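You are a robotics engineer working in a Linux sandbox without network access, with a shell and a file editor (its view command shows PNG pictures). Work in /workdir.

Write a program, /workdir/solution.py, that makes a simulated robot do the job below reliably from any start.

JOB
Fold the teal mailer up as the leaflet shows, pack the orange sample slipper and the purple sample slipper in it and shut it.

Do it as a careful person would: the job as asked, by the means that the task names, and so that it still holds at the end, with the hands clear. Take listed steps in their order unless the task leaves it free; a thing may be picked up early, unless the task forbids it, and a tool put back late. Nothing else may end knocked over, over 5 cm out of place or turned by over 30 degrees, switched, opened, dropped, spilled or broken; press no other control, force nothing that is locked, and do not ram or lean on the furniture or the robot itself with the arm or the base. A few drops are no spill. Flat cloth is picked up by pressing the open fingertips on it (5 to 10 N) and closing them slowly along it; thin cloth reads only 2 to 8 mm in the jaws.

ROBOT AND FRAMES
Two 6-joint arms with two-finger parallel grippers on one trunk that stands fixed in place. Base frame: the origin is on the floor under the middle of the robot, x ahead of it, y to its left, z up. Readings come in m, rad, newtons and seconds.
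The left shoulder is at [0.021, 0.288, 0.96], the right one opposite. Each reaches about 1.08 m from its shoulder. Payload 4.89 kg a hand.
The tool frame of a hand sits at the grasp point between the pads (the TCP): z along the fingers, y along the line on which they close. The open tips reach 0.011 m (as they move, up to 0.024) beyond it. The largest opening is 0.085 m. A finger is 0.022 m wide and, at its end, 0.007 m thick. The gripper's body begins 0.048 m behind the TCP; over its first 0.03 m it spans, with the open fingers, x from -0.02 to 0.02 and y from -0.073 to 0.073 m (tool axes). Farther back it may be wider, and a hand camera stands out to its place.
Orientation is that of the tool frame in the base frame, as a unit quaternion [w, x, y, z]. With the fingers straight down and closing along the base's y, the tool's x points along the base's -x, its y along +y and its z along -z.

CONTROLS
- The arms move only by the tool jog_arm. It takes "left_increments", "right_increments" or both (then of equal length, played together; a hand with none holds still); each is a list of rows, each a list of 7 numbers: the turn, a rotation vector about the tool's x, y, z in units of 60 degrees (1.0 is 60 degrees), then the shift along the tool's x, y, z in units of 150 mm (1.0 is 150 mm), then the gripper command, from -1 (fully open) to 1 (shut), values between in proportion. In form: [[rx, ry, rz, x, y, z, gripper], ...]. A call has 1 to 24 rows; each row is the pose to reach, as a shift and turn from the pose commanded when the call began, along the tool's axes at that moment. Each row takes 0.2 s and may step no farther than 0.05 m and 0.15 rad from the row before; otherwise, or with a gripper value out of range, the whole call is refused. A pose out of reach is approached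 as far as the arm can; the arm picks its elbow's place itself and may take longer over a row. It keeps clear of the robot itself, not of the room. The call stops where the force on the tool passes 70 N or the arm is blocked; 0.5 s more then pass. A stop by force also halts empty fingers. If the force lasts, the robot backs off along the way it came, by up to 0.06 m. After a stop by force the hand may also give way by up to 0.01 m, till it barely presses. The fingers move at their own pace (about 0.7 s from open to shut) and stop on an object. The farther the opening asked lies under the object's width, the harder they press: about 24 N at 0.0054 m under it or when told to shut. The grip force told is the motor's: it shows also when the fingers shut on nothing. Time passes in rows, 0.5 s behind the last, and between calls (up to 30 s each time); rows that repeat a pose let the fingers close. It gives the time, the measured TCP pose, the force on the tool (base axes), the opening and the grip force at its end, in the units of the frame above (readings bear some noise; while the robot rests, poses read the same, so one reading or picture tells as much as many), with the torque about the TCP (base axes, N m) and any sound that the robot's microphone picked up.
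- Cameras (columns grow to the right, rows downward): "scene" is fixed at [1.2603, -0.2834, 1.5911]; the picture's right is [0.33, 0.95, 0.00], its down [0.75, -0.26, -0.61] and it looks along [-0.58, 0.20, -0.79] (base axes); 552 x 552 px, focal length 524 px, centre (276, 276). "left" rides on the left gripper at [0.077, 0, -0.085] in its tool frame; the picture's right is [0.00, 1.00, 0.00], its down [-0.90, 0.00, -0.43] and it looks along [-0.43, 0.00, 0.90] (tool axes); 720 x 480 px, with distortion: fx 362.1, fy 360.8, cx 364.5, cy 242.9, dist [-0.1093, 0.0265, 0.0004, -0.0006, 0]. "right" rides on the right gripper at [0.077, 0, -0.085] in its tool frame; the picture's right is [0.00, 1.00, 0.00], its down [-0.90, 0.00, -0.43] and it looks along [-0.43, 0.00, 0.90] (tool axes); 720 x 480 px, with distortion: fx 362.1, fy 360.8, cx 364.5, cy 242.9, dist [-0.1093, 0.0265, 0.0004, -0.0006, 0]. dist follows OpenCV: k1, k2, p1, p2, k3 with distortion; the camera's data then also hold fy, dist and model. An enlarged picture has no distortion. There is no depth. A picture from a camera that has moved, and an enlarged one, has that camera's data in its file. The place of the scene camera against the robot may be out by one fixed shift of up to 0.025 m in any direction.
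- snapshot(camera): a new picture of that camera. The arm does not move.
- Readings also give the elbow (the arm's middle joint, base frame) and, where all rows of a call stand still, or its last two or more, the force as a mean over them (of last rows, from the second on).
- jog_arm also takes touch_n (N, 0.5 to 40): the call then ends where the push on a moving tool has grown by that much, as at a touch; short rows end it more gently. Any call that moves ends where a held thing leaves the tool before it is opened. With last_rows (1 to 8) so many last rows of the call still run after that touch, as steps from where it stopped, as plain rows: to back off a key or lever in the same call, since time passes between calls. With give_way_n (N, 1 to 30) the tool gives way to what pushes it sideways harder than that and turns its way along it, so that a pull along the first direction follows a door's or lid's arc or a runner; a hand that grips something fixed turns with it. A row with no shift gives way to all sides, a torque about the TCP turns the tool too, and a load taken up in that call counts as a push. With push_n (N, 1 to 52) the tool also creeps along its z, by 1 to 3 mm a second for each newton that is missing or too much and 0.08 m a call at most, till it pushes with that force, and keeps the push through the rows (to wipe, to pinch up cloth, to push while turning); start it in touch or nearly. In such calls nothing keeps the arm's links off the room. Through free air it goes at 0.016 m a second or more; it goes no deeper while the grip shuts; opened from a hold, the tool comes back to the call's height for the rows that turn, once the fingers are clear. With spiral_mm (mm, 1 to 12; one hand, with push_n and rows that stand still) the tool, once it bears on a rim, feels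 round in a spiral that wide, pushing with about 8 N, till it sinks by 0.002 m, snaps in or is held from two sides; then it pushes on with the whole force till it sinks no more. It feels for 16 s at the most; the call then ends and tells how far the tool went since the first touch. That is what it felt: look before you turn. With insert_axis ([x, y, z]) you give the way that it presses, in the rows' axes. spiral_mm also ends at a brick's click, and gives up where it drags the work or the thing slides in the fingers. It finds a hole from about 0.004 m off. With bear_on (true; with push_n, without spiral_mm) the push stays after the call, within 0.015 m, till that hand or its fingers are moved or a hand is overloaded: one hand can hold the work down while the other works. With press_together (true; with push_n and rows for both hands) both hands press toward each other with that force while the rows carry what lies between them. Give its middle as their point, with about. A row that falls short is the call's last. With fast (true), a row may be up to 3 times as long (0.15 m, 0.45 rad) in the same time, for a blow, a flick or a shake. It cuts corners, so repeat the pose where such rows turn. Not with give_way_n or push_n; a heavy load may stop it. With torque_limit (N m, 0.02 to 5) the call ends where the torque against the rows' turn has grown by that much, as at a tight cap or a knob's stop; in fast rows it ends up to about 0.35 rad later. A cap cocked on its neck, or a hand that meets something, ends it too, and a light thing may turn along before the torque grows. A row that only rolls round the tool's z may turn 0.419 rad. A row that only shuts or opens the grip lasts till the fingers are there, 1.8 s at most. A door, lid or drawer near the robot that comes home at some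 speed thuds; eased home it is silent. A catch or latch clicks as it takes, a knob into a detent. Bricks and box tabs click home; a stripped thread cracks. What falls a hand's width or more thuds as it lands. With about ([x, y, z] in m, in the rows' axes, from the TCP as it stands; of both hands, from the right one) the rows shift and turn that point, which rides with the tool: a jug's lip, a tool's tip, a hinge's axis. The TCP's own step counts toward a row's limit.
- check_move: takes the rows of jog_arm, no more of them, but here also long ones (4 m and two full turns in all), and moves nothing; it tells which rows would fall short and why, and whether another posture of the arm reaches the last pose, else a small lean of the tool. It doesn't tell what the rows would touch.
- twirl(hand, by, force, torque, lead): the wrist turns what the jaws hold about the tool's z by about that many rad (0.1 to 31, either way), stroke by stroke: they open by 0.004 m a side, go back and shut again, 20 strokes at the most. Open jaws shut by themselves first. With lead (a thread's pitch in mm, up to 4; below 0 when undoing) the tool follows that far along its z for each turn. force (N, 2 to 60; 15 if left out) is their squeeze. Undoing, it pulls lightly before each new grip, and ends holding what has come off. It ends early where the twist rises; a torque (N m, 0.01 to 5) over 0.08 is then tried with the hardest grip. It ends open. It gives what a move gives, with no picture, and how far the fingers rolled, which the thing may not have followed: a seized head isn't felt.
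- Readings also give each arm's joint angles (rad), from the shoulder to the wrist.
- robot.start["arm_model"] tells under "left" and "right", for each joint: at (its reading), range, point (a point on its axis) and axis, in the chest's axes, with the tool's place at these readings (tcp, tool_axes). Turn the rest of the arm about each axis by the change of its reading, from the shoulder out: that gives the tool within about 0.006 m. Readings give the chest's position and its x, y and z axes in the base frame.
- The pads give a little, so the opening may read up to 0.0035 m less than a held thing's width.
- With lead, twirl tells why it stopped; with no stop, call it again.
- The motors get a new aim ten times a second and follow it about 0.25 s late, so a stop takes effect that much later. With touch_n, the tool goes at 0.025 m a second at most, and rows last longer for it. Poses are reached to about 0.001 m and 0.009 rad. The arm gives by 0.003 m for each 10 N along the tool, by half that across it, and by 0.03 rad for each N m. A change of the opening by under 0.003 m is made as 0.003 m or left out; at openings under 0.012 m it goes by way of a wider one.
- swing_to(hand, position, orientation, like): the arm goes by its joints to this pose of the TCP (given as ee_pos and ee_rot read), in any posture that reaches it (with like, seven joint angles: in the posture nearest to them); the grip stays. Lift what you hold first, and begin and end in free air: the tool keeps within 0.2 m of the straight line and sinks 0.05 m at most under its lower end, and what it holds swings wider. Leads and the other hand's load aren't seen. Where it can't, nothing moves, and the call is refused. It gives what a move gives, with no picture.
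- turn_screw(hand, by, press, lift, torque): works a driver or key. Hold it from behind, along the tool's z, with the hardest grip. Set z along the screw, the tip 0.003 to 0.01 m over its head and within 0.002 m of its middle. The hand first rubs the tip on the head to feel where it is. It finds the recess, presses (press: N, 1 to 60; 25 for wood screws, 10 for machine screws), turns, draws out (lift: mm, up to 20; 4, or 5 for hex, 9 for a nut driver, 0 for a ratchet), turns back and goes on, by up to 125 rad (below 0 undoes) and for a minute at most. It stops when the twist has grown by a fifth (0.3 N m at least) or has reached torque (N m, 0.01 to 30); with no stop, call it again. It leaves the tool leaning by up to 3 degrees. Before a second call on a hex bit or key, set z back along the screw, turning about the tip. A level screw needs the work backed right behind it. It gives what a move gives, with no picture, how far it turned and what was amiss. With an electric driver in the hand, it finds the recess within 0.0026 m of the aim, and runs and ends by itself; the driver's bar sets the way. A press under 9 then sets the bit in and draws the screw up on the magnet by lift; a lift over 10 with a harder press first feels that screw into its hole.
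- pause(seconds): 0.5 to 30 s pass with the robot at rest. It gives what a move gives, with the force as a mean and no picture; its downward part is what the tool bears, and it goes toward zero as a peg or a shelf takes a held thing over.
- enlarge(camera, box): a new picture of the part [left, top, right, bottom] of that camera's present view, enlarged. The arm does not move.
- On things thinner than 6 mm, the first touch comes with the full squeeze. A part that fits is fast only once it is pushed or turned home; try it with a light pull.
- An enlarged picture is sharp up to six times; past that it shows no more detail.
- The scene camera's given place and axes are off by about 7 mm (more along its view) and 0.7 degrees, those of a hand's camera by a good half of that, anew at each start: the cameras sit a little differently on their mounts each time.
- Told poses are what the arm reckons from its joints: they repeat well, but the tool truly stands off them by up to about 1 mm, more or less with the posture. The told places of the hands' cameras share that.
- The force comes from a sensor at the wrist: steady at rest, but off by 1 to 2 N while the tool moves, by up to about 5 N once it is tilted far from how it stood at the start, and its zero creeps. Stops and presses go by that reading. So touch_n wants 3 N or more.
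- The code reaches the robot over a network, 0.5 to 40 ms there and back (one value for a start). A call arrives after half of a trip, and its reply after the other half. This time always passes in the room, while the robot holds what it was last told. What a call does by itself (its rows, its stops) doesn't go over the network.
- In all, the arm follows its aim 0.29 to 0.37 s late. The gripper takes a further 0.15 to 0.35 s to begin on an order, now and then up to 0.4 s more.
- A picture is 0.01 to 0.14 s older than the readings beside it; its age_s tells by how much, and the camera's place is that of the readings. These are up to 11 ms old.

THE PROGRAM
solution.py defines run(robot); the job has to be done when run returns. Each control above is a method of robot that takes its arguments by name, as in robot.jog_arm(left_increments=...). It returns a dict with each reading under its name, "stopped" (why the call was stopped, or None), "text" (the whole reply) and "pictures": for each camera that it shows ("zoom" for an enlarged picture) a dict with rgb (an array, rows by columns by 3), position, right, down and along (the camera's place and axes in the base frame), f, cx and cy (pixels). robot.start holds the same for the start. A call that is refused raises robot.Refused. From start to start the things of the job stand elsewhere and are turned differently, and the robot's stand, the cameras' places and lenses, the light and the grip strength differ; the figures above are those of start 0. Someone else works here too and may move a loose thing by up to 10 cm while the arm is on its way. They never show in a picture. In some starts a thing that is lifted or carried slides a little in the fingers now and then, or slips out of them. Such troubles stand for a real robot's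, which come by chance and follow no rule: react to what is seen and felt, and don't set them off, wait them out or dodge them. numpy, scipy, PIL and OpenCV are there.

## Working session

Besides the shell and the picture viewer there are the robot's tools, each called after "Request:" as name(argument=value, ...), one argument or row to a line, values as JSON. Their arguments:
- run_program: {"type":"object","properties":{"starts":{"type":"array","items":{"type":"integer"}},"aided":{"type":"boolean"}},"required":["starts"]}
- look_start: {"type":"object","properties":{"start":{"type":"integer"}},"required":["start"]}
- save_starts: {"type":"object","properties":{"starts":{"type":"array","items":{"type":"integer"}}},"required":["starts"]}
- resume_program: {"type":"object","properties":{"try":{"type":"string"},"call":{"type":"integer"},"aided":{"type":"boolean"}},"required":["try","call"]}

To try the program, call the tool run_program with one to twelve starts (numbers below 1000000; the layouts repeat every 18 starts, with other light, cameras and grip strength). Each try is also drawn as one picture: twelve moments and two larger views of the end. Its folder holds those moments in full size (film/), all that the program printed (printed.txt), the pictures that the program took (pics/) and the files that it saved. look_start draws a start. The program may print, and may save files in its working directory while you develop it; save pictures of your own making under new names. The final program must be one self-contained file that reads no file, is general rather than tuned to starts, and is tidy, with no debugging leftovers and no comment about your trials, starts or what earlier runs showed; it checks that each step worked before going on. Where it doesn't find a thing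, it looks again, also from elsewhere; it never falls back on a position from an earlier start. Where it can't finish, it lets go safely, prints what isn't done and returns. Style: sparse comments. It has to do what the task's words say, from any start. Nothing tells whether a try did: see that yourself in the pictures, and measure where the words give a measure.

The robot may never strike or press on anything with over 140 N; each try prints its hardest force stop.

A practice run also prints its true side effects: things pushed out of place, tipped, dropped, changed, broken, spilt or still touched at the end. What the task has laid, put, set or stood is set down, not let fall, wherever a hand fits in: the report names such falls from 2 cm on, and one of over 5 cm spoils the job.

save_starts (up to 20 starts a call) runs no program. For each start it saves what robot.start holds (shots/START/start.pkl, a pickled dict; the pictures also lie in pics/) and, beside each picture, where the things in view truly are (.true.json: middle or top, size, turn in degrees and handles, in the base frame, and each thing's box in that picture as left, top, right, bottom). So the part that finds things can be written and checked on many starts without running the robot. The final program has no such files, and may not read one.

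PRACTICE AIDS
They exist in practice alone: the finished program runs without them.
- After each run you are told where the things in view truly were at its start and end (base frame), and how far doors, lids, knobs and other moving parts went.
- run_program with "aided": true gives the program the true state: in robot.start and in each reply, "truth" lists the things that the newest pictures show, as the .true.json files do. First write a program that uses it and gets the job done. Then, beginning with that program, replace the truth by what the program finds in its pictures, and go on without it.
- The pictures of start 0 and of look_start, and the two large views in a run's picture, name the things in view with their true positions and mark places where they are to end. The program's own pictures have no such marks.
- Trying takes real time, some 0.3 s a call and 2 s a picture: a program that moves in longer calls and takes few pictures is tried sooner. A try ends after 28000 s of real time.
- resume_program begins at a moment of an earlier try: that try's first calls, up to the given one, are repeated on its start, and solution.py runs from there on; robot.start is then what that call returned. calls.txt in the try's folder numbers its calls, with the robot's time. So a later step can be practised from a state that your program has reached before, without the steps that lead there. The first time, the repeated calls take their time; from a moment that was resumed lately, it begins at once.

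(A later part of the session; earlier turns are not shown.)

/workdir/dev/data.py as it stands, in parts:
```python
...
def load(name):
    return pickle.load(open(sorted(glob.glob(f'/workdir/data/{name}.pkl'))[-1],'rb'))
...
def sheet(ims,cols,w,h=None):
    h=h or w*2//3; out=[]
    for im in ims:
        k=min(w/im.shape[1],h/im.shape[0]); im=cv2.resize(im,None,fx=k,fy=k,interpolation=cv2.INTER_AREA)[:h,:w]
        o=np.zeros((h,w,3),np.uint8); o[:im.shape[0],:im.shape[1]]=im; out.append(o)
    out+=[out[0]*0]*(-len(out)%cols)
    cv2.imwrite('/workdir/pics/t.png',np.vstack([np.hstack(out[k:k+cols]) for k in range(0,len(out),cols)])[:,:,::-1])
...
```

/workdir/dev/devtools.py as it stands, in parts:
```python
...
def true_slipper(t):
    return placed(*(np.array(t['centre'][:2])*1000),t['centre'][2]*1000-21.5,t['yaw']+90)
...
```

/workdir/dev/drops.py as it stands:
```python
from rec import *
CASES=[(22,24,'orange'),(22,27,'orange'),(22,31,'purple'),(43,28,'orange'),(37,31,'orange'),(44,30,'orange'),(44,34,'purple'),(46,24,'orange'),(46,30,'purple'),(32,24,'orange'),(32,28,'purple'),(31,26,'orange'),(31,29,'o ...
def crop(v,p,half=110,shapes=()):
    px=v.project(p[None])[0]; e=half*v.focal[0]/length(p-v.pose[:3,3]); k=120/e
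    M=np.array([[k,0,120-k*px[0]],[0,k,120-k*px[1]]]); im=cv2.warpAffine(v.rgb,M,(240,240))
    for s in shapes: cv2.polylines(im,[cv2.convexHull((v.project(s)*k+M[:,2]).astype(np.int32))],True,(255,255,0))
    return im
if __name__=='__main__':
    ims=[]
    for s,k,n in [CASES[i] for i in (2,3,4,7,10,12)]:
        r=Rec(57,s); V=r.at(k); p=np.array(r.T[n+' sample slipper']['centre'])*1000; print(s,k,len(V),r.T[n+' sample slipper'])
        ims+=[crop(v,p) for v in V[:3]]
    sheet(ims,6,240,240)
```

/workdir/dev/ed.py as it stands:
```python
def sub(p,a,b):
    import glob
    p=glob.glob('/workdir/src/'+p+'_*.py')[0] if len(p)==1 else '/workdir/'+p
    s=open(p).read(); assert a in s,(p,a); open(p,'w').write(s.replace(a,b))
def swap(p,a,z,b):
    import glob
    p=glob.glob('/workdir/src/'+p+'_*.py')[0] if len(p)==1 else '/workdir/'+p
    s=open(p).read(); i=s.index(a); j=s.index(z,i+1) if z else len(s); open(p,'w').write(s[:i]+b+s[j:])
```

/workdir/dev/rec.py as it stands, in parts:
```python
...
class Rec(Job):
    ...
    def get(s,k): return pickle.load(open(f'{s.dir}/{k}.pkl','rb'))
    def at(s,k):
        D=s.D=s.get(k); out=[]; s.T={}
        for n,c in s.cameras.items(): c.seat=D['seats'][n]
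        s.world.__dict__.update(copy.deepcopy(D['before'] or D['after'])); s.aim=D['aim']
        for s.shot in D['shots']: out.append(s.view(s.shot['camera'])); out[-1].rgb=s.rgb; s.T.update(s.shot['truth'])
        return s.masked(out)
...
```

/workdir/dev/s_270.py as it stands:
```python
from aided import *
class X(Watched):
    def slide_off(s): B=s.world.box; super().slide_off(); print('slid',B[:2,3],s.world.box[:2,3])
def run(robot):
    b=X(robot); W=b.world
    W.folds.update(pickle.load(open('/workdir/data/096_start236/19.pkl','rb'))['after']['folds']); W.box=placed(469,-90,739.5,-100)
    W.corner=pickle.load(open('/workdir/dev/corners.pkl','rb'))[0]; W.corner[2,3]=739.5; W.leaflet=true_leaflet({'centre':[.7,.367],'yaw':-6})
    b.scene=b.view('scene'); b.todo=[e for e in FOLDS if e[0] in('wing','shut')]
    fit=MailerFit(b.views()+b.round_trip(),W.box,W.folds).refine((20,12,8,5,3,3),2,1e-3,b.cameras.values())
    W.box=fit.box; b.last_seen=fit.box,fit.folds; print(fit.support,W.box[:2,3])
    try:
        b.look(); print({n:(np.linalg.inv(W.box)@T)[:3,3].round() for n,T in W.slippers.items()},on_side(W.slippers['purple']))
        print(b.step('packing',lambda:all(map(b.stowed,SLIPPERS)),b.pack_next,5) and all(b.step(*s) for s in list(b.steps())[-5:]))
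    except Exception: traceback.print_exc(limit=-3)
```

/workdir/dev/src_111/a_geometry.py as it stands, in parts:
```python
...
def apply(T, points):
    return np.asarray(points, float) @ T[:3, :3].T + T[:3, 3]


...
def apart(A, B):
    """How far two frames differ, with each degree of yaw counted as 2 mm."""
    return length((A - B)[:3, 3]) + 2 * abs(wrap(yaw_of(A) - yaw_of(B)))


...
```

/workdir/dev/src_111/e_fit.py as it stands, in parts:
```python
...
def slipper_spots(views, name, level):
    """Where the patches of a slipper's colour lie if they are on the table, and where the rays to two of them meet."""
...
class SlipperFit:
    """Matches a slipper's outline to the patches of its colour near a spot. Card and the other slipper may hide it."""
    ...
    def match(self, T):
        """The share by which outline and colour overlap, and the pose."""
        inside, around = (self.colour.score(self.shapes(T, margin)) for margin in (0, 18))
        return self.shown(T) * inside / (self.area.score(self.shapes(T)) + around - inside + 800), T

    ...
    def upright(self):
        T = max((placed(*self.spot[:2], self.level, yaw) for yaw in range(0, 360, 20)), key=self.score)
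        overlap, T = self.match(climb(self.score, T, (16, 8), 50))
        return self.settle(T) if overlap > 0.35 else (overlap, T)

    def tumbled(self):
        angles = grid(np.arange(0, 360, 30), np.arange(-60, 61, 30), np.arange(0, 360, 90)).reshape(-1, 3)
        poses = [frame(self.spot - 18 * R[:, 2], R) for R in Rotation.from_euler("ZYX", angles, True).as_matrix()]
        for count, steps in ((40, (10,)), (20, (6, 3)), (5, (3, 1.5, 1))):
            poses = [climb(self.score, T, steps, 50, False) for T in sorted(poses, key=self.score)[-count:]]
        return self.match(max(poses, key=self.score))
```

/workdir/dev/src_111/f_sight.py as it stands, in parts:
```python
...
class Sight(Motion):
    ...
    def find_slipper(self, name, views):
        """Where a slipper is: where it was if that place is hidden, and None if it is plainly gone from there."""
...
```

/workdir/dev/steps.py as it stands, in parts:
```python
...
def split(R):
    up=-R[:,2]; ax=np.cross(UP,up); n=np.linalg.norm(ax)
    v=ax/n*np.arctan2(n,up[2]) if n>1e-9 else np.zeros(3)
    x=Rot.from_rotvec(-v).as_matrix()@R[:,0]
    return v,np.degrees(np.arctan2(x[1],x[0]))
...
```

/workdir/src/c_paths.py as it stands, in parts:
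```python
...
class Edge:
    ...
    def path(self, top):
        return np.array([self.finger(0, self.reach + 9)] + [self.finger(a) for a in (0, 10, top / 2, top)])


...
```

Request:
resume_program(
  try="111_start270",
  call=411,
  aided=true,
)

```text
start 270: the program crashed; ended at 754 s after 1 calls; force stops 0; side effects: none; picture: runs/114_start270/film.png
truly, at the start (base frame, m): teal mailer middle [0.65, -0.1, 0.741], turned -15.0 degrees; orange sample slipper middle [0.401, 0.082, 0.761], turned -14.0 degrees; teal mailer inside top [0.651, -0.096, 0.743], turned -15.0 degrees; purple sample slipper middle [1.005, -0.209, 0.761], turned -27.0 degrees; teal mailer left lid wing middle [0.592, 0.123, 0.741], turned to 0.0 degrees (shut 90.0, open 0.0); mailer leaflet middle [0.7, 0.367, 0.873], turned -6.0 degrees; teal mailer lid middle [0.701, 0.092, 0.741], turned to -0.0 degrees (shut 90.0, open 0.0); teal mailer tuck flap middle [0.726, 0.184, 0.741], turned to -0.0 degrees (shut 90.0, open 0.0); teal mailer front wall middle [0.624, -0.196, 0.741], turned to 0.0 degrees (shut 90.0, open 0.0); teal mailer left back ear middle [0.552, 0.029, 0.741], turned to 0.0 degrees (shut 90.0, open 0.0); teal mailer left front ear middle [0.501, -0.162, 0.741], turned to -0.0 degrees (shut 90.0, open 0.0); teal mailer back wall middle [0.676, -0.003, 0.741], turned to -0.0 degrees (shut 90.0, open 0.0); teal mailer right front ear middle [0.748, -0.228, 0.741], turned to -0.0 degrees (shut 90.0, open 0.0); teal mailer right lid wing middle [0.812, 0.064, 0.741], turned to 0.0 degrees (shut 90.0, open 0.0); teal mailer left outer wall middle [0.521, -0.065, 0.741], turned to 0.0 degrees (shut 90.0, open 0.0); teal mailer left wall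 top middle [0.486, -0.056, 0.741], turned to 0.0 degrees (shut 90.0, open 0.0)
truly, at the end (base frame, m): teal mailer middle [0.469, -0.09, 0.741], turned -100.0 degrees; orange sample slipper middle [0.504, -0.08, 0.764], turned 172.0 degrees; teal mailer inside top [0.473, -0.09, 0.743], turned -100.0 degrees; purple sample slipper middle [0.375, -0.04, 0.765], turned -160.0 degrees; teal mailer tuck flap middle [0.536, -0.102, 0.967], turned to 1.1 degrees (shut 90.0, open 0.0); teal mailer right lid wing middle [0.516, -0.214, 0.874], turned to 1.0 degrees (shut 90.0, open 0.0); teal mailer left lid wing middle [0.556, 0.01, 0.874], turned to 0.0 degrees (shut 90.0, open 0.0); teal mailer lid middle [0.536, -0.102, 0.872], turned to 0.5 degrees (shut 90.0, open 0.0); teal mailer right wall top middle [0.452, -0.186, 0.806], turned to 93.5 degrees (shut 90.0, open 0.0); teal mailer left wall top middle [0.486, 0.006, 0.807], turned to 90.2 degrees (shut 90.0, open 0.0); teal mailer left front ear middle [0.449, 0.013, 0.773], turned to 89.6 degrees (shut 90.0, open 0.0); teal mailer right outer wall middle [0.451, -0.189, 0.774], turned to 89.6 degrees (shut 90.0, open 0.0); teal mailer right front ear middle [0.415, -0.179, 0.773], turned to 89.6 degrees (shut 90.0, open 0.0); teal mailer right inner wall middle [0.452, -0.182, 0.774], turned to 85.9 degrees (shut 90.0, open 0.0); teal mailer left outer wall middle [0.487, 0.01, 0.774], turned to 89.6 degrees (shut 90.0, open 0.0); teal mailer left inner wall middle [0.485, 0.003, 0.774], turned to 89.2 degrees (shut 90.0, open 0.0)
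truly, parts that move: teal mailer left lid wing turns from 90 (shut) to 0 (open) degrees: 0 at the start, 0 to 0.1 on the way, 0 at the end; teal mailer lid turns from 90 (shut) to 0 (open) degrees: -0 at the start, -12.7 to 11 on the way, 0.5 at the end; teal mailer tuck flap turns from 90 (shut) to 0 (open) degrees: -0 at the start, -0 to 1.4 on the way, 1.1 at the end; teal mailer front wall turns from 90 (shut) to 0 (open) degrees: 0 at the start, 0 to 162.1 on the way, 89.4 at the end; teal mailer left back ear turns from 90 (shut) to 0 (open) degrees: 0 at the start, -75 to 167.2 on the way, 89.6 at the end; teal mailer left front ear turns from 90 (shut) to 0 (open) degrees: -0 at the start, -78.9 to 168.1 on the way, 89.6 at the end; teal mailer back wall turns from 90 (shut) to 0 (open) degrees: -0 at the start, -0 to 162.3 on the way, 89.4 at the end; teal mailer right front ear turns from 90 (shut) to 0 (open) degrees: -0 at the start, -78.9 to 170 on the way, 89.6 at the end
Traceback (most recent call last):
  File "/workdir/dev/s_270.py", line 8, in run
    b.scene=b.view('scene'); b.todo=[e for e in FOLDS if e[0] in('wing','shut')]
            ~~~~~~^^^^^^^^^
  File "/workdir/src/f_sight.py", line 82, in view
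    return View(picture, self.cameras[camera], mount, balls)
                         ~~~~~~~~~~~~^^^^^^^^
KeyError: 'scene'
```

```bash
cd /workdir/dev; sed -i "s/^from aided import \*/from resume import */; s/    b=X(robot); W=b.world/    b=X(Proxy(robot,{**robot.start,'pictures':{c:robot.snapshot(camera=c)['pictures'][c] for c in ('scene','left','right')}})); W=b.world/" s_270.py; head -6 s_270.py
```

```text
from resume import *
class X(Watched):
    def slide_off(s): B=s.world.box; super().slide_off(); print('slid',B[:2,3],s.world.box[:2,3])
def run(robot):
    b=X(Proxy(robot,{**robot.start,'pictures':{c:robot.snapshot(camera=c)['pictures'][c] for c in ('scene','left','right')}})); W=b.world
    W.folds.update(pickle.load(open('/workdir/data/096_start236/19.pkl','rb'))['after']['folds']); W.box=placed(469,-90,739.5,-100)
```

Request:
resume_program(
  try="111_start270",
  call=411,
  aided=true,
)

```text
start 270: the program ran to its end; ended at 809 s after 38 calls; force stops 0; side effects: none; picture: runs/115_start270/film.png
truly, at the start (base frame, m): teal mailer middle [0.65, -0.1, 0.741], turned -15.0 degrees; orange sample slipper middle [0.401, 0.082, 0.761], turned -14.0 degrees; teal mailer inside top [0.651, -0.096, 0.743], turned -15.0 degrees; purple sample slipper middle [1.005, -0.209, 0.761], turned -27.0 degrees; teal mailer left lid wing middle [0.592, 0.123, 0.741], turned to 0.0 degrees (shut 90.0, open 0.0); mailer leaflet middle [0.7, 0.367, 0.873], turned -6.0 degrees; teal mailer lid middle [0.701, 0.092, 0.741], turned to -0.0 degrees (shut 90.0, open 0.0); teal mailer tuck flap middle [0.726, 0.184, 0.741], turned to -0.0 degrees (shut 90.0, open 0.0); teal mailer front wall middle [0.624, -0.196, 0.741], turned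 to 0.0 degrees (shut 90.0, open 0.0); teal mailer left back ear middle [0.552, 0.029, 0.741], turned to 0.0 degrees (shut 90.0, open 0.0); teal mailer left front ear middle [0.501, -0.162, 0.741], turned to -0.0 degrees (shut 90.0, open 0.0); teal mailer back wall middle [0.676, -0.003, 0.741], turned to -0.0 degrees (shut 90.0, open 0.0); teal mailer right front ear middle [0.748, -0.228, 0.741], turned to -0.0 degrees (shut 90.0, open 0.0); teal mailer right lid wing middle [0.812, 0.064, 0.741], turned to 0.0 degrees (shut 90.0, open 0.0); teal mailer left outer wall middle [0.521, -0.065, 0.741], turned to 0.0 degrees (shut 90.0, open 0.0); teal mailer left wall top middle [0.486, -0.056, 0.741], turned to 0.0 degrees (shut 90.0, open 0.0)
truly, at the end (base frame, m): teal mailer middle [0.469, -0.09, 0.741], turned -100.0 degrees; orange sample slipper middle [0.504, -0.08, 0.764], turned 172.0 degrees; teal mailer inside top [0.473, -0.09, 0.743], turned -100.0 degrees; purple sample slipper middle [0.375, -0.04, 0.765], turned -160.0 degrees; teal mailer tuck flap middle [0.536, -0.102, 0.967], turned to 1.1 degrees (shut 90.0, open 0.0); teal mailer right lid wing middle [0.516, -0.214, 0.874], turned to 1.0 degrees (shut 90.0, open 0.0); teal mailer lid middle [0.536, -0.102, 0.872], turned to 0.5 degrees (shut 90.0, open 0.0); teal mailer right wall top middle [0.452, -0.186, 0.806], turned to 93.5 degrees (shut 90.0, open 0.0); teal mailer left lid wing middle [0.556, 0.01, 0.874], turned to 0.0 degrees (shut 90.0, open 0.0); teal mailer right front ear middle [0.415, -0.179, 0.773], turned to 89.6 degrees (shut 90.0, open 0.0); teal mailer front wall middle [0.402, -0.078, 0.774], turned to 89.4 degrees (shut 90.0, open 0.0); teal mailer right outer wall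 middle [0.451, -0.189, 0.774], turned to 89.6 degrees (shut 90.0, open 0.0); teal mailer right inner wall middle [0.452, -0.182, 0.774], turned to 85.9 degrees (shut 90.0, open 0.0); teal mailer left wall top middle [0.486, 0.006, 0.807], turned to 90.2 degrees (shut 90.0, open 0.0)
truly, parts that move: teal mailer left lid wing turns from 90 (shut) to 0 (open) degrees: 0 at the start, 0 to 0 on the way, 0 at the end; teal mailer lid turns from 90 (shut) to 0 (open) degrees: -0 at the start, -0 to 0.5 on the way, 0.5 at the end; teal mailer tuck flap turns from 90 (shut) to 0 (open) degrees: -0 at the start, -0 to 1.1 on the way, 1.1 at the end; teal mailer front wall turns from 90 (shut) to 0 (open) degrees: 0 at the start, 0 to 89.4 on the way, 89.4 at the end; teal mailer left back ear turns from 90 (shut) to 0 (open) degrees: 0 at the start, 0 to 89.6 on the way, 89.6 at the end; teal mailer left front ear turns from 90 (shut) to 0 (open) degrees: -0 at the start, -0 to 89.6 on the way, 89.6 at the end; teal mailer back wall turns from 90 (shut) to 0 (open) degrees: -0 at the start, -0 to 89.4 on the way, 89.4 at the end; teal mailer right front ear turns from 90 (shut) to 0 (open) degrees: -0 at the start, -0 to 89.6 on the way, 89.6 at the end
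0.9042067916877851 [468.7 -89.1]
Traceback (most recent call last):
  File "/workdir/dev/s_270.py", line 12, in run
    b.look(); print({n:(np.linalg.inv(W.box)@T)[:3,3].round() for n,T in W.slippers.items()},on_side(W.slippers['purple']))
    ~~~~~~^^
  File "/workdir/dev/aided.py", line 63, in look
    try: super().look()
         ~~~~~~~~~~~~^^
  File "/workdir/src/f_sight.py", line 198, in look
    raise Trouble("a slipper cannot be found")
a_geometry.Trouble: a slipper cannot be found
```

```bash
cd /workdir/dev; grep -a "LOOK" ../runs/115_start270/log.txt | cut -c1-300; sed -n '/^def slipper_spots/,$p' ../src/e_fit.py; grep -n "class SlipperFit" ../src/*.py; cat data.py
```

```text
LOOK0 (469,-89,739.5,-100) err [-1.1  0.1] -0.3 sup 0.92/679 x2 F:90 B:90 lfe:89 lbe:88 lO:91 lT:90 lI:90 rfe:91 rbe:91 rO:90 rT:90/94 rI:90/86 NO purple
def slipper_spots(views, name, level):
    """Where the patches of a slipper's colour lie if they are on the table, and where the rays to two of them meet."""
    rays, lying, meeting = [], [], []
    for view in views:
        mask, eye = view.layers[name] * view.layers["clear"] > 0.6, view.pose[:3, 3]
        _, _, sizes, middles = cv2.connectedComponentsWithStats(mask.astype(np.uint8))
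        for size, ray in zip(sizes[1:, 4], view.rays(middles)[1:]):
            far = (level + 18 - eye[2]) / min(ray[2], -0.1)
            if 900 < size * (far / view.focal[0]) ** 2 < 25000:
                rays.append((eye, ray))
                lying.append(eye + far * ray)
    for (a, u), (b, v) in itertools.combinations(rays, 2):
        s, t = np.linalg.lstsq(np.c_[u, -v], b - a, rcond=None)[0]
        if u @ v < 0.95 and min(s, t) > 100 and length(a + s * u - b - t * v) < 35:
            meeting.append((a + s * u + b + t * v) / 2)
    return [[p for i, p in enumerate(spots) if all(length(p - q) > 25 for q in spots[:i])]
            for spots in (lying, meeting)]


class SlipperFit:
    """Matches a slipper's outline to the patches of its colour near a spot. Card and the other slipper may hide it."""

    def __init__(self, views, name, spot, world):
        self.spot, self.level = spot, world.table + CARD * world.over_base(spot)
        card = MailerFit(views, world.box, world.folds).shapes()
        normals = [np.cross(p[1] - p[0], p[-1] - p[0]) for p in card]
        colour, open_ = [view.layers[name] for view in views], []
        for view, own in zip(views, colour):
            screens = [p for p, n in zip(card, normals) if (view.pose[:3, 3] - p[0]) @ n * ((spot - p[0]) @ n) < 0]
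            screened = cv2.dilate(1 - view.without(screens).layers["clear"], None)
            other = sum(view.layers[slipper] for slipper in SLIPPERS) - own
            open_.append(np.maximum(own, 1 - np.maximum(screened, 0.6 * other)))
        self.colour, self.area, self.gain = (Silhouettes(views, gains, spot, 1) for gains in (
            colour, open_, [c - o / 2 for c, o in zip(colour, open_)]))

    def shapes(self, T, margin=0):
        middle = np.array([0, 0, 14])
        return [apply(T, shape + (shape - middle) * margin / np.r_[SLIPPER_HALF, 27]) for shape in (SOLE, STRAP)]

    def score(self, T):
        shapes = self.shapes(T)
        sunk = max(self.level - np.vstack(shapes)[:, 2].min(), 0)
        return self.gain.score(shapes) - 100 * sunk + UPRIGHT_WORTH * T[2, 2]

    def shown(self, T):
        return self.area.score(self.shapes(T)) > 4000

    def match(self, T):
        """The share by which outline and colour overlap, and the pose."""
        inside, around = (self.colour.score(self.shapes(T, margin)) for margin in (0, 18))
        return self.shown(T) * inside / (self.area.score(self.shapes(T)) + around - inside + 800), T

    def settle(self, T):
        """The best match close to this pose, whichever way the toe points."""
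        found = [climb(self.score, T @ placed(0, 0, 0, yaw), (4, 2, 1), 50, is_level(T)) for yaw in (0, 180)]
        return self.match(max(found, key=self.score))

    def upright(self):
        T = max((placed(*self.spot[:2], self.level, yaw) for yaw in range(0, 360, 20)), key=self.score)
        overlap, T = self.match(climb(self.score, T, (16, 8), 50))
        return self.settle(T) if overlap > 0.35 else (overlap, T)

    def tumbled(self):
        angles = grid(np.arange(0, 360, 30), np.arange(-60, 61, 30), np.arange(0, 360, 90)).reshape(-1, 3)
        poses = [frame(self.spot - 18 * R[:, 2], R) for R in Rotation.from_euler("ZYX", angles, True).as_matrix()]
        for count, steps in ((40, (10,)), (20, (6, 3)), (5, (3, 1.5, 1))):
            poses = [climb(self.score, T, steps, 50, False) for T in sorted(poses, key=self.score)[-count:]]
        return self.match(max(poses, key=self.score))
../src/e_fit.py:243:class SlipperFit:
import sys,glob,pickle; sys.path.insert(0,'/workdir/dev')
from devtools import *
def load(name):
    return pickle.load(open(sorted(glob.glob(f'/workdir/data/{name}.pkl'))[-1],'rb'))
def picture(shot):
    p=dict(shot['picture']); p['rgb']=cv2.imdecode(np.frombuffer(p['rgb'],np.uint8),1); return p
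def sheet(ims,cols,w,h=None):
    h=h or w*2//3; out=[]
    for im in ims:
        k=min(w/im.shape[1],h/im.shape[0]); im=cv2.resize(im,None,fx=k,fy=k,interpolation=cv2.INTER_AREA)[:h,:w]
        o=np.zeros((h,w,3),np.uint8); o[:im.shape[0],:im.shape[1]]=im; out.append(o)
    out+=[out[0]*0]*(-len(out)%cols)
    cv2.imwrite('/workdir/pics/t.png',np.vstack([np.hstack(out[k:k+cols]) for k in range(0,len(out),cols)])[:,:,::-1])
from j_job import *
class Replay(Job):
    def __init__(s,D):
        class R: start=D['start']; Refused=KeyError
        super().__init__(R); s.D=D
    def call(s,name,**k):
        s.reading=s.shot['reading']; p=picture(s.shot); s.rgb=p['rgb']; return {'pictures':{s.shot['camera']:p}}
    def views_of(s,i):
        out=[]
        for s.shot in s.D['looks'][i]['shots']: out.append(s.view(s.shot['camera'])); out[-1].rgb=s.rgb
        return out
if __name__=='__main__':
    D=load(sys.argv[1]); print([len(l['shots']) for l in D['looks']])
    sheet([picture(s)['rgb'] for i in sys.argv[2:] for s in D['looks'][int(i)]['shots']],3,520)
```

```bash
cd /workdir/dev; cat rec.py; cat > t38.py <<'EOF'
from rec import *
from drops import crop
r=Rec(115,270); V=r.at(0); W=r.world; print(len(V),[s['camera'][0] for s in load('115_start270/0')['shots']]); print(r.T.get('purple sample slipper'))
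ims=[]
for k in (0,10,13):
    v=V[k:k+3]; lying,aloft=slipper_spots(v,'purple',W.table); print(k,np.round(lying),np.round(aloft))
    for p in lying: print('  up',round(SlipperFit(v,'purple',p,W).upright()[0],2))
    for p in aloft:
        o,T=SlipperFit(v,'purple',p,W).tumbled(); print('  tumbled',round(o,2),T[2,:3].round(2),apply(T,UP*20).round())
        ims+=[crop(x,p,100,[apply(T,SOLE),apply(T,STRAP)]) for x in v]
sheet(ims,3,360,360)
EOF
python3 t38.py
```

```text
# rec.py RUN START K...: pictures of recorded looks -> pics/t.png ; Rec(run,start).at(k) -> views
from data import *
class Rec(Job):
    def __init__(s,run,start):
        s.dir=sorted(glob.glob(f'/workdir/data/{int(run):03d}_start{start}')+glob.glob(f'/workdir/data/{int(run):03d}_start{start}_*'))[-1]
        class R: Refused=KeyError
        R.start=pickle.load(open(s.dir+'/start.pkl','rb')); super().__init__(R); s.count=len(glob.glob(s.dir+'/*.pkl'))-1
    def call(s,name,**k):
        s.reading=s.shot['reading']; p=picture(s.shot); s.rgb=p['rgb']; return {'pictures':{s.shot['camera']:p}}
    def get(s,k): return pickle.load(open(f'{s.dir}/{k}.pkl','rb'))
    def at(s,k):
        D=s.D=s.get(k); out=[]; s.T={}
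        for n,c in s.cameras.items(): c.seat=D['seats'][n]
        s.world.__dict__.update(copy.deepcopy(D['before'] or D['after'])); s.aim=D['aim']
        for s.shot in D['shots']: out.append(s.view(s.shot['camera'])); out[-1].rgb=s.rgb; s.T.update(s.shot['truth'])
        return s.masked(out)
if __name__=='__main__':
    r=Rec(*sys.argv[1:3]); ims=[]
    for k in sys.argv[3:]:
        for v in r.at(k):
            im=v.rgb.copy(); cv2.drawContours(im,cv2.findContours((v.layers['clear']>.5).astype(np.uint8),cv2.RETR_LIST,1)[0],-1,(255,255,0),2); ims.append(im)
    sheet(ims,3,480)
23 ['s', 'l', 'r', 's', 'l', 'l', 'r', 'r', 'l', 'r', 's', 'l', 'r', 's', 's', 'l', 'r', 's', 'l', 'r', 's', 'l', 'r']
{'name': 'purple sample slipper', 'centre': [0.375, -0.04, 0.765], 'size': [0.055, 0.139, 0.041], 'yaw': -160.0, 'tilt': 97, 'foot_top_z': [0.73, 0.799]}
0 [[386. -33. 758.]] [[387. -29. 743.]]
  up 0.41
  tumbled 0.64 [ 0.1 -1.  -0. ] [375. -39. 765.]
10 [[386. -32. 758.]] [[387. -28. 743.]]
  up 0.41
  tumbled 0.63 [ 0.  -1.  -0.1] [375. -40. 766.]
13 [[386. -32. 758.]
 [387.  -6. 758.]] [[386. -29. 748.]
 [381. -13. 782.]]
  up 0.45
  up 0.45
  tumbled 0.67 [ 0.1 -1.  -0.1] [375. -40. 764.]
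  tumbled 0.67 [ 0.1 -1.  -0.1] [375. -40. 765.]
```

View /workdir/pics/t.png

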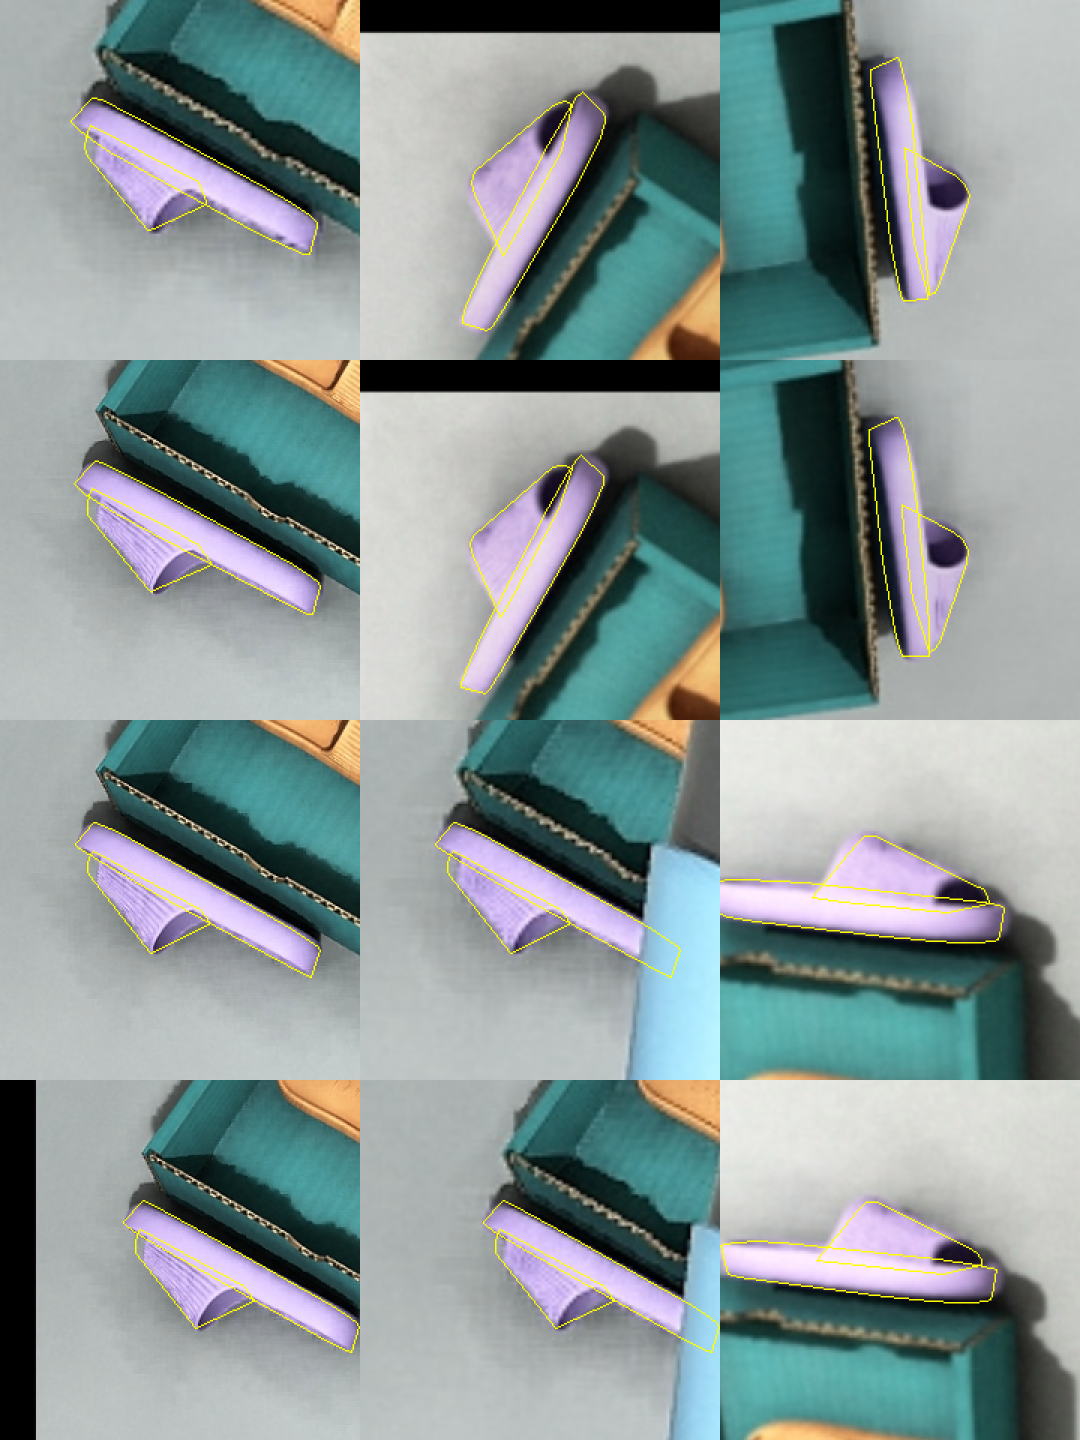

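```bash
cd /workdir/dev; grep -n "purple" -B14 -A12 ../src/d_views.py | sed -n 1,90p; cat > t39.py <<'EOF'
from rec import *
from drops import crop
r=Rec(115,270); V=r.at(0)[10:13]; p=np.array([375,-40,765.]); ims=[crop(v,p,90) for v in V]
for v in V:
    v.rgb=np.dstack([v.layers['purple']*255]*3).astype(np.uint8); ims.append(crop(v,p,90))
for k,(x,y) in enumerate(((130,105),(128,130),(100,110))): print(ims[k][y,x],ims[k+3][y,x,0],ims[k][225,20 if k<2 else 220])
sheet(ims,3,300,300)
EOF
python3 t39.py
```

```text
1-from c_paths import *
2-
3-
4-class Camera:
5-    """What has been learnt about one camera: its colour cast and how it truly sits on its mount."""
6-
7-    def __init__(self, picture, shift, tilt):
8-        logs = np.log(cv2.blur(picture["rgb"].astype(np.float32), (3, 3)) + 8)
9-        chroma = np.diff(logs, axis=2)
10-        self.cast = np.median(chroma[(logs[..., 1] >= np.median(logs)) & (length(chroma) < 0.3)], 0)
11-        self.seat, self.spread = np.zeros(6), np.repeat([shift, np.radians(tilt)], 3)
12-
13-
14-class View:
15:    """One picture, split into layers that tell how teal, orange, purple and light each pixel is."""
16-
17-    def __init__(self, picture, camera, mount, robot_balls):
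18-        self.camera, self.mount, self.seat, self.seated = camera, mount, None, None
19-        self.told = frame(np.array(picture["position"]) * 1000,
20-                          np.c_[picture["right"], picture["down"], picture["along"]])
21-        self.focal = np.array([picture["f"], picture.get("fy", picture["f"])])
22-        self.centre = np.array([picture["cx"], picture["cy"]]) - 0.5
23-        self.dist = np.array(picture.get("dist", np.zeros(5)), float)
24-        rgb = cv2.GaussianBlur(picture["rgb"].astype(np.float32), (0, 0), 0.6) + 8
25-        logs = np.log(rgb)
26-        green, blue = np.moveaxis(np.diff(logs, axis=2) - camera.cast, 2, 0)
27-        self.layers = {"teal": np.clip((green - (np.abs(blue) - 0.1).clip(0)) / 0.6, 0, 1),
28-                       "orange": np.clip(np.minimum((rgb[..., 0] > 250) - green, -blue) / 0.35, 0, 1),
29:                       "purple": np.clip(np.minimum(-green / 0.12, (blue + 0.3 * green) / 0.28), 0, 1),
30-                       "tint": rgb[..., 1] - rgb[..., 0] * np.exp(camera.cast[0]),
31-                       "light": logs.mean(2), "clear": self.unblocked(logs.shape[:2], robot_balls)}
32-
33-    @property
34-    def pose(self):
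35-        if self.seat is not self.camera.seat:
36-            self.seat = self.camera.seat
37-            fix = frame(self.seat[:3], Rotation.from_rotvec(self.seat[3:]).as_matrix())
38-            self.seated = self.mount @ fix @ np.linalg.inv(self.mount) @ self.told
39-        return self.seated
40-
41-    def rays(self, pixels):
[230 210 253] 152 [190 196 195]
[234 217 238] 96 [217 218 214]
[172 154 202] 220 [174 179 177]
```

View /workdir/pics/t.png

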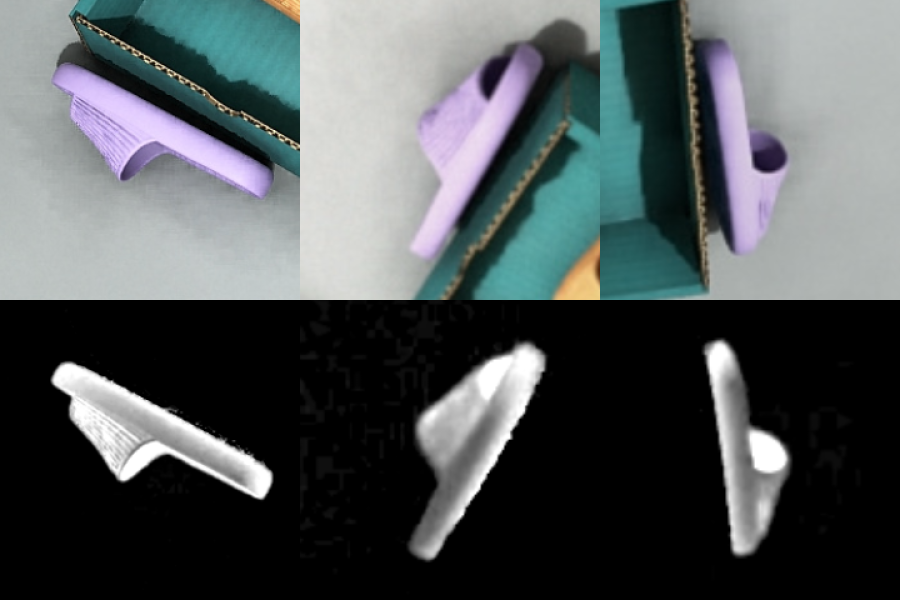

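```bash
cd /workdir/dev; cat > t40.py <<'EOF'
from rec import *
cv2.setNumThreads(1)
seen=set(); out={}
for d in sorted(glob.glob('/workdir/data/0[6-9]*_start*'),reverse=True):
    run,s=d.split('/')[-1].split('_start'); s=s.split('_')[0]
    if s in seen or len(glob.glob(d+'/*.pkl'))<30: continue
    seen.add(s); r=Rec(run,s); ks=[]
    for k in range(r.count-22,r.count-2):
        try: ks.append((k,r.get(k)['kind']))
        except Exception: pass
    takes=[k for k,kind in ks if kind=='take']; looks=[k for k,kind in ks if kind=='look']
    for k in takes[-1:]+looks[:1]+looks[-3:-2]:
        V=r.at(k)[-3:]; t=r.T.get('purple sample slipper'); W=r.world
        if not t or W.folds['lid']>45: continue
        if k in looks: W.__dict__.update(r.D['after']); W.slippers.pop('purple',None)
        T=r.find_slipper('purple',V)
        out[s,k]=(0,99) if T is None else (SlipperFit(V,'purple',apply(T,UP*18),W).match(T)[0],apart(T,true_slipper(t)))
    if len(seen)>=36: break
pickle.dump(out,open(sys.argv[1],'wb'))
EOF
export OMP_NUM_THREADS=1 OPENBLAS_NUM_THREADS=1; timeout 280 python3 t40.py /tmp/old.pkl & sleep 4
python3 - <<'EOF'
import sys; sys.path.insert(0,'/workdir/dev')
from ed import *
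sub('d','''(blue + 0.3 * green) / 0.28), 0, 1),''','''(blue + 0.3 * green) / 0.28) / paling, 0, 1),''')
sub('d','''        self.layers = {"teal"''','''        paling = np.interp(rgb[..., 2], [200, 245], [1, 0.6])
        self.layers = {"teal"''')
EOF
timeout 280 python3 t40.py /tmp/new.pkl; wait; python3 - <<'EOF'
import pickle,numpy as np
a,b=[pickle.load(open(f'/tmp/{n}.pkl','rb')) for n in('old','new')]
for o in (a,b): v=np.array(list(o.values())); print(len(v),np.percentile(v[:,0],[0,5,25,50]).round(2),np.percentile(v[:,1],[50,75,95,100]).round(1))
print([(k,np.round(a[k],2).tolist(),np.round(b[k],2).tolist()) for k in a if abs(a[k][1]-b[k][1])>2.5 or b[k][0]<a[k][0]-.02 or b[k][0]<.7])
EOF
python3 t38.py | tail -12; grep -n "class Silhouettes" -A32 ../src/*.py | cut -d- -f3-
```

```text
73 [0.   0.36 0.82 0.84] [ 3.8  5.3 50.8 99. ]
73 [0.   0.4  0.83 0.85] [ 3.9  5.3 48.4 99. ]
[(('188', 17), [0, 99], [0, 99]), (('181', 13), [0.72, 18.67], [0.73, 14.61]), (('152', 17), [0, 99], [0, 99]), (('127', 22), [0, 99], [0, 99]), (('114', 31), [0.6, 4.43], [0.66, 5.03]), (('116', 17), [0, 99], [0, 99])]
  up 0.49
  tumbled 0.76 [ 0. -1. -0.] [374. -41. 767.]
10 [[385. -34. 758.]] [[385. -33. 753.]]
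  up 0.48
  tumbled 0.75 [ 0.1 -1.  -0.1] [375. -40. 767.]
13 [[385. -34. 758.]
 [386.  -7. 758.]] [[384. -35. 760.]
 [378. -17. 795.]]
  up 0.54
  up 0.54
  tumbled 0.8 [ 0.1 -1.  -0.1] [375. -40. 765.]
  tumbled 0.8 [ 0.1 -1.  -0.1] [375. -41. 766.]
../src/e_fit.py:25:class Silhouettes:
    """Scores how well a set of convex shapes covers one colour in the pictures, in square millimetres."""

    def __init__(self, views, gains, place, grain):
        self.sheets = []
        for view, gain in zip(views, gains):
            pixel = length(place - view.pose[:3, 3]) / view.focal[0]
            scale = min(pixel / grain, 1)
            small = cv2.resize(gain * view.layers["clear"], None, fx=scale, fy=scale, interpolation=cv2.INTER_AREA)
            self.sheets.append((view, scale, small * np.float32(pixel / scale) ** 2))

    def score(self, shapes):
        total, ends = 0, np.cumsum([len(shape) for shape in shapes])[:-1]
        for view, scale, gain in self.sheets:
            pixels = (view.project(np.vstack(shapes)) + 0.5) * scale - 0.5
            low, high = np.clip([pixels.min(0), pixels.max(0) + 2], 0, gain.shape[::-1]).astype(int)
            part = gain[low[1]:high[1], low[0]:high[0]]
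            if part.size:
                mask = np.zeros(part.shape, np.uint8)
                for corners in np.split(((pixels - low) * 16).clip(-1e5, 1e5).astype(np.int32), ends):
                    cv2.fillConvexPoly(mask, cv2.convexHull(corners), 1, shift=4)
                total += float((part * mask).sum())
        return total


def climb(score, T, steps, lever, level=True):
    """Shifts and turns a frame for as long as its score grows."""
    best, ways = score(T), np.diag([1, 1, 1 / lever, 1, 1 / lever, 2 / lever])[:3 if level else 6]
    for step in steps:
        moves = [frame([x - 16 * pitch, y + 16 * roll, z], Rotation.from_rotvec([roll, pitch, yaw]).as_matrix())
                 for x, y, yaw, z, pitch, roll in np.vstack([ways, -ways]) * step]
        for _ in range(8):
            value, onwards = max(((score(T @ move), T @ move) for move in moves), key=lambda found: found[0])
```

Request:
resume_program(
  try="111_start270",
  call=411,
  aided=true,
)

```text
start 270: the program ran to its end; ended at 984 s after 146 calls; force stops 0; side effects: none; picture: runs/116_start270/film.png
truly, at the start (base frame, m): teal mailer middle [0.65, -0.1, 0.741], turned -15.0 degrees; orange sample slipper middle [0.401, 0.082, 0.761], turned -14.0 degrees; teal mailer inside top [0.651, -0.096, 0.743], turned -15.0 degrees; purple sample slipper middle [1.005, -0.209, 0.761], turned -27.0 degrees; teal mailer left lid wing middle [0.592, 0.123, 0.741], turned to 0.0 degrees (shut 90.0, open 0.0); mailer leaflet middle [0.7, 0.367, 0.873], turned -6.0 degrees; teal mailer lid middle [0.701, 0.092, 0.741], turned to -0.0 degrees (shut 90.0, open 0.0); teal mailer tuck flap middle [0.726, 0.184, 0.741], turned to -0.0 degrees (shut 90.0,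 open 0.0); teal mailer front wall middle [0.624, -0.196, 0.741], turned to 0.0 degrees (shut 90.0, open 0.0); teal mailer left back ear middle [0.552, 0.029, 0.741], turned to 0.0 degrees (shut 90.0, open 0.0); teal mailer left front ear middle [0.501, -0.162, 0.741], turned to -0.0 degrees (shut 90.0, open 0.0); teal mailer back wall middle [0.676, -0.003, 0.741], turned to -0.0 degrees (shut 90.0, open 0.0); teal mailer right front ear middle [0.748, -0.228, 0.741], turned to -0.0 degrees (shut 90.0, open 0.0); teal mailer right lid wing middle [0.812, 0.064, 0.741], turned to 0.0 degrees (shut 90.0, open 0.0); teal mailer left outer wall middle [0.521, -0.065, 0.741], turned to 0.0 degrees (shut 90.0, open 0.0); teal mailer left wall top middle [0.486, -0.056, 0.741], turned to 0.0 degrees (shut 90.0, open 0.0)
truly, at the end (base frame, m): teal mailer middle [0.503, -0.1, 0.741], turned -99.0 degrees; teal mailer right wall top middle [0.488, -0.196, 0.806], turned to 93.4 degrees (shut 90.0, open 0.0); teal mailer left wall top middle [0.518, -0.003, 0.807], turned to 90.2 degrees (shut 90.0, open 0.0); teal mailer right front ear middle [0.451, -0.19, 0.773], turned to 89.6 degrees (shut 90.0, open 0.0); teal mailer right lid wing middle [0.489, -0.188, 0.78], turned to 89.7 degrees (shut 90.0, open 0.0); teal mailer left lid wing middle [0.517, -0.012, 0.78], turned to 90.9 degrees (shut 90.0, open 0.0); teal mailer right outer wall middle [0.487, -0.199, 0.774], turned to 89.6 degrees (shut 90.0, open 0.0); teal mailer left outer wall middle [0.519, 0.0, 0.774], turned to 89.6 degrees (shut 90.0, open 0.0); teal mailer right inner wall middle [0.488, -0.192, 0.774], turned to 85.9 degrees (shut 90.0, open 0.0); teal mailer left inner wall middle [0.518, -0.007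, 0.774], turned to 89.2 degrees (shut 90.0, open 0.0); teal mailer lid middle [0.504, -0.1, 0.804], turned to 91.1 degrees (shut 90.0, open 0.0); teal mailer front wall middle [0.436, -0.089, 0.774], turned to 89.3 degrees (shut 90.0, open 0.0); teal mailer tuck flap middle [0.439, -0.089, 0.773], turned to 88.5 degrees (shut 90.0, open 0.0); teal mailer back wall middle [0.569, -0.11, 0.774], turned to 90.9 degrees (shut 90.0, open 0.0)
truly, parts that move: teal mailer left lid wing turns from 90 (shut) to 0 (open) degrees: 0 at the start, 0 to 172 on the way, 90.9 at the end; teal mailer lid turns from 90 (shut) to 0 (open) degrees: -0 at the start, -5.1 to 91.1 on the way, 91.1 at the end; teal mailer tuck flap turns from 90 (shut) to 0 (open) degrees: -0 at the start, -0 to 113.7 on the way, 88.5 at the end; teal mailer front wall turns from 90 (shut) to 0 (open) degrees: 0 at the start, 0 to 91.2 on the way, 89.3 at the end; teal mailer left back ear turns from 90 (shut) to 0 (open) degrees: 0 at the start, 0 to 89.6 on the way, 89.6 at the end; teal mailer left front ear turns from 90 (shut) to 0 (open) degrees: -0 at the start, -0 to 89.6 on the way, 89.6 at the end; teal mailer back wall turns from 90 (shut) to 0 (open) degrees: -0 at the start, -0 to 91.2 on the way, 90.9 at the end; teal mailer right front ear turns from 90 (shut) to 0 (open) degrees: -0 at the start, -0 to 89.6 on the way, 89.6 at the end
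0.9039145907473309 [468.7 -88.9]
{'orange': array([-16.,  31.,   3.]), 'purple': array([-32., -82.,  27.])} 1
slid [469.  -88.8] [ 522.1 -103. ]
True
```

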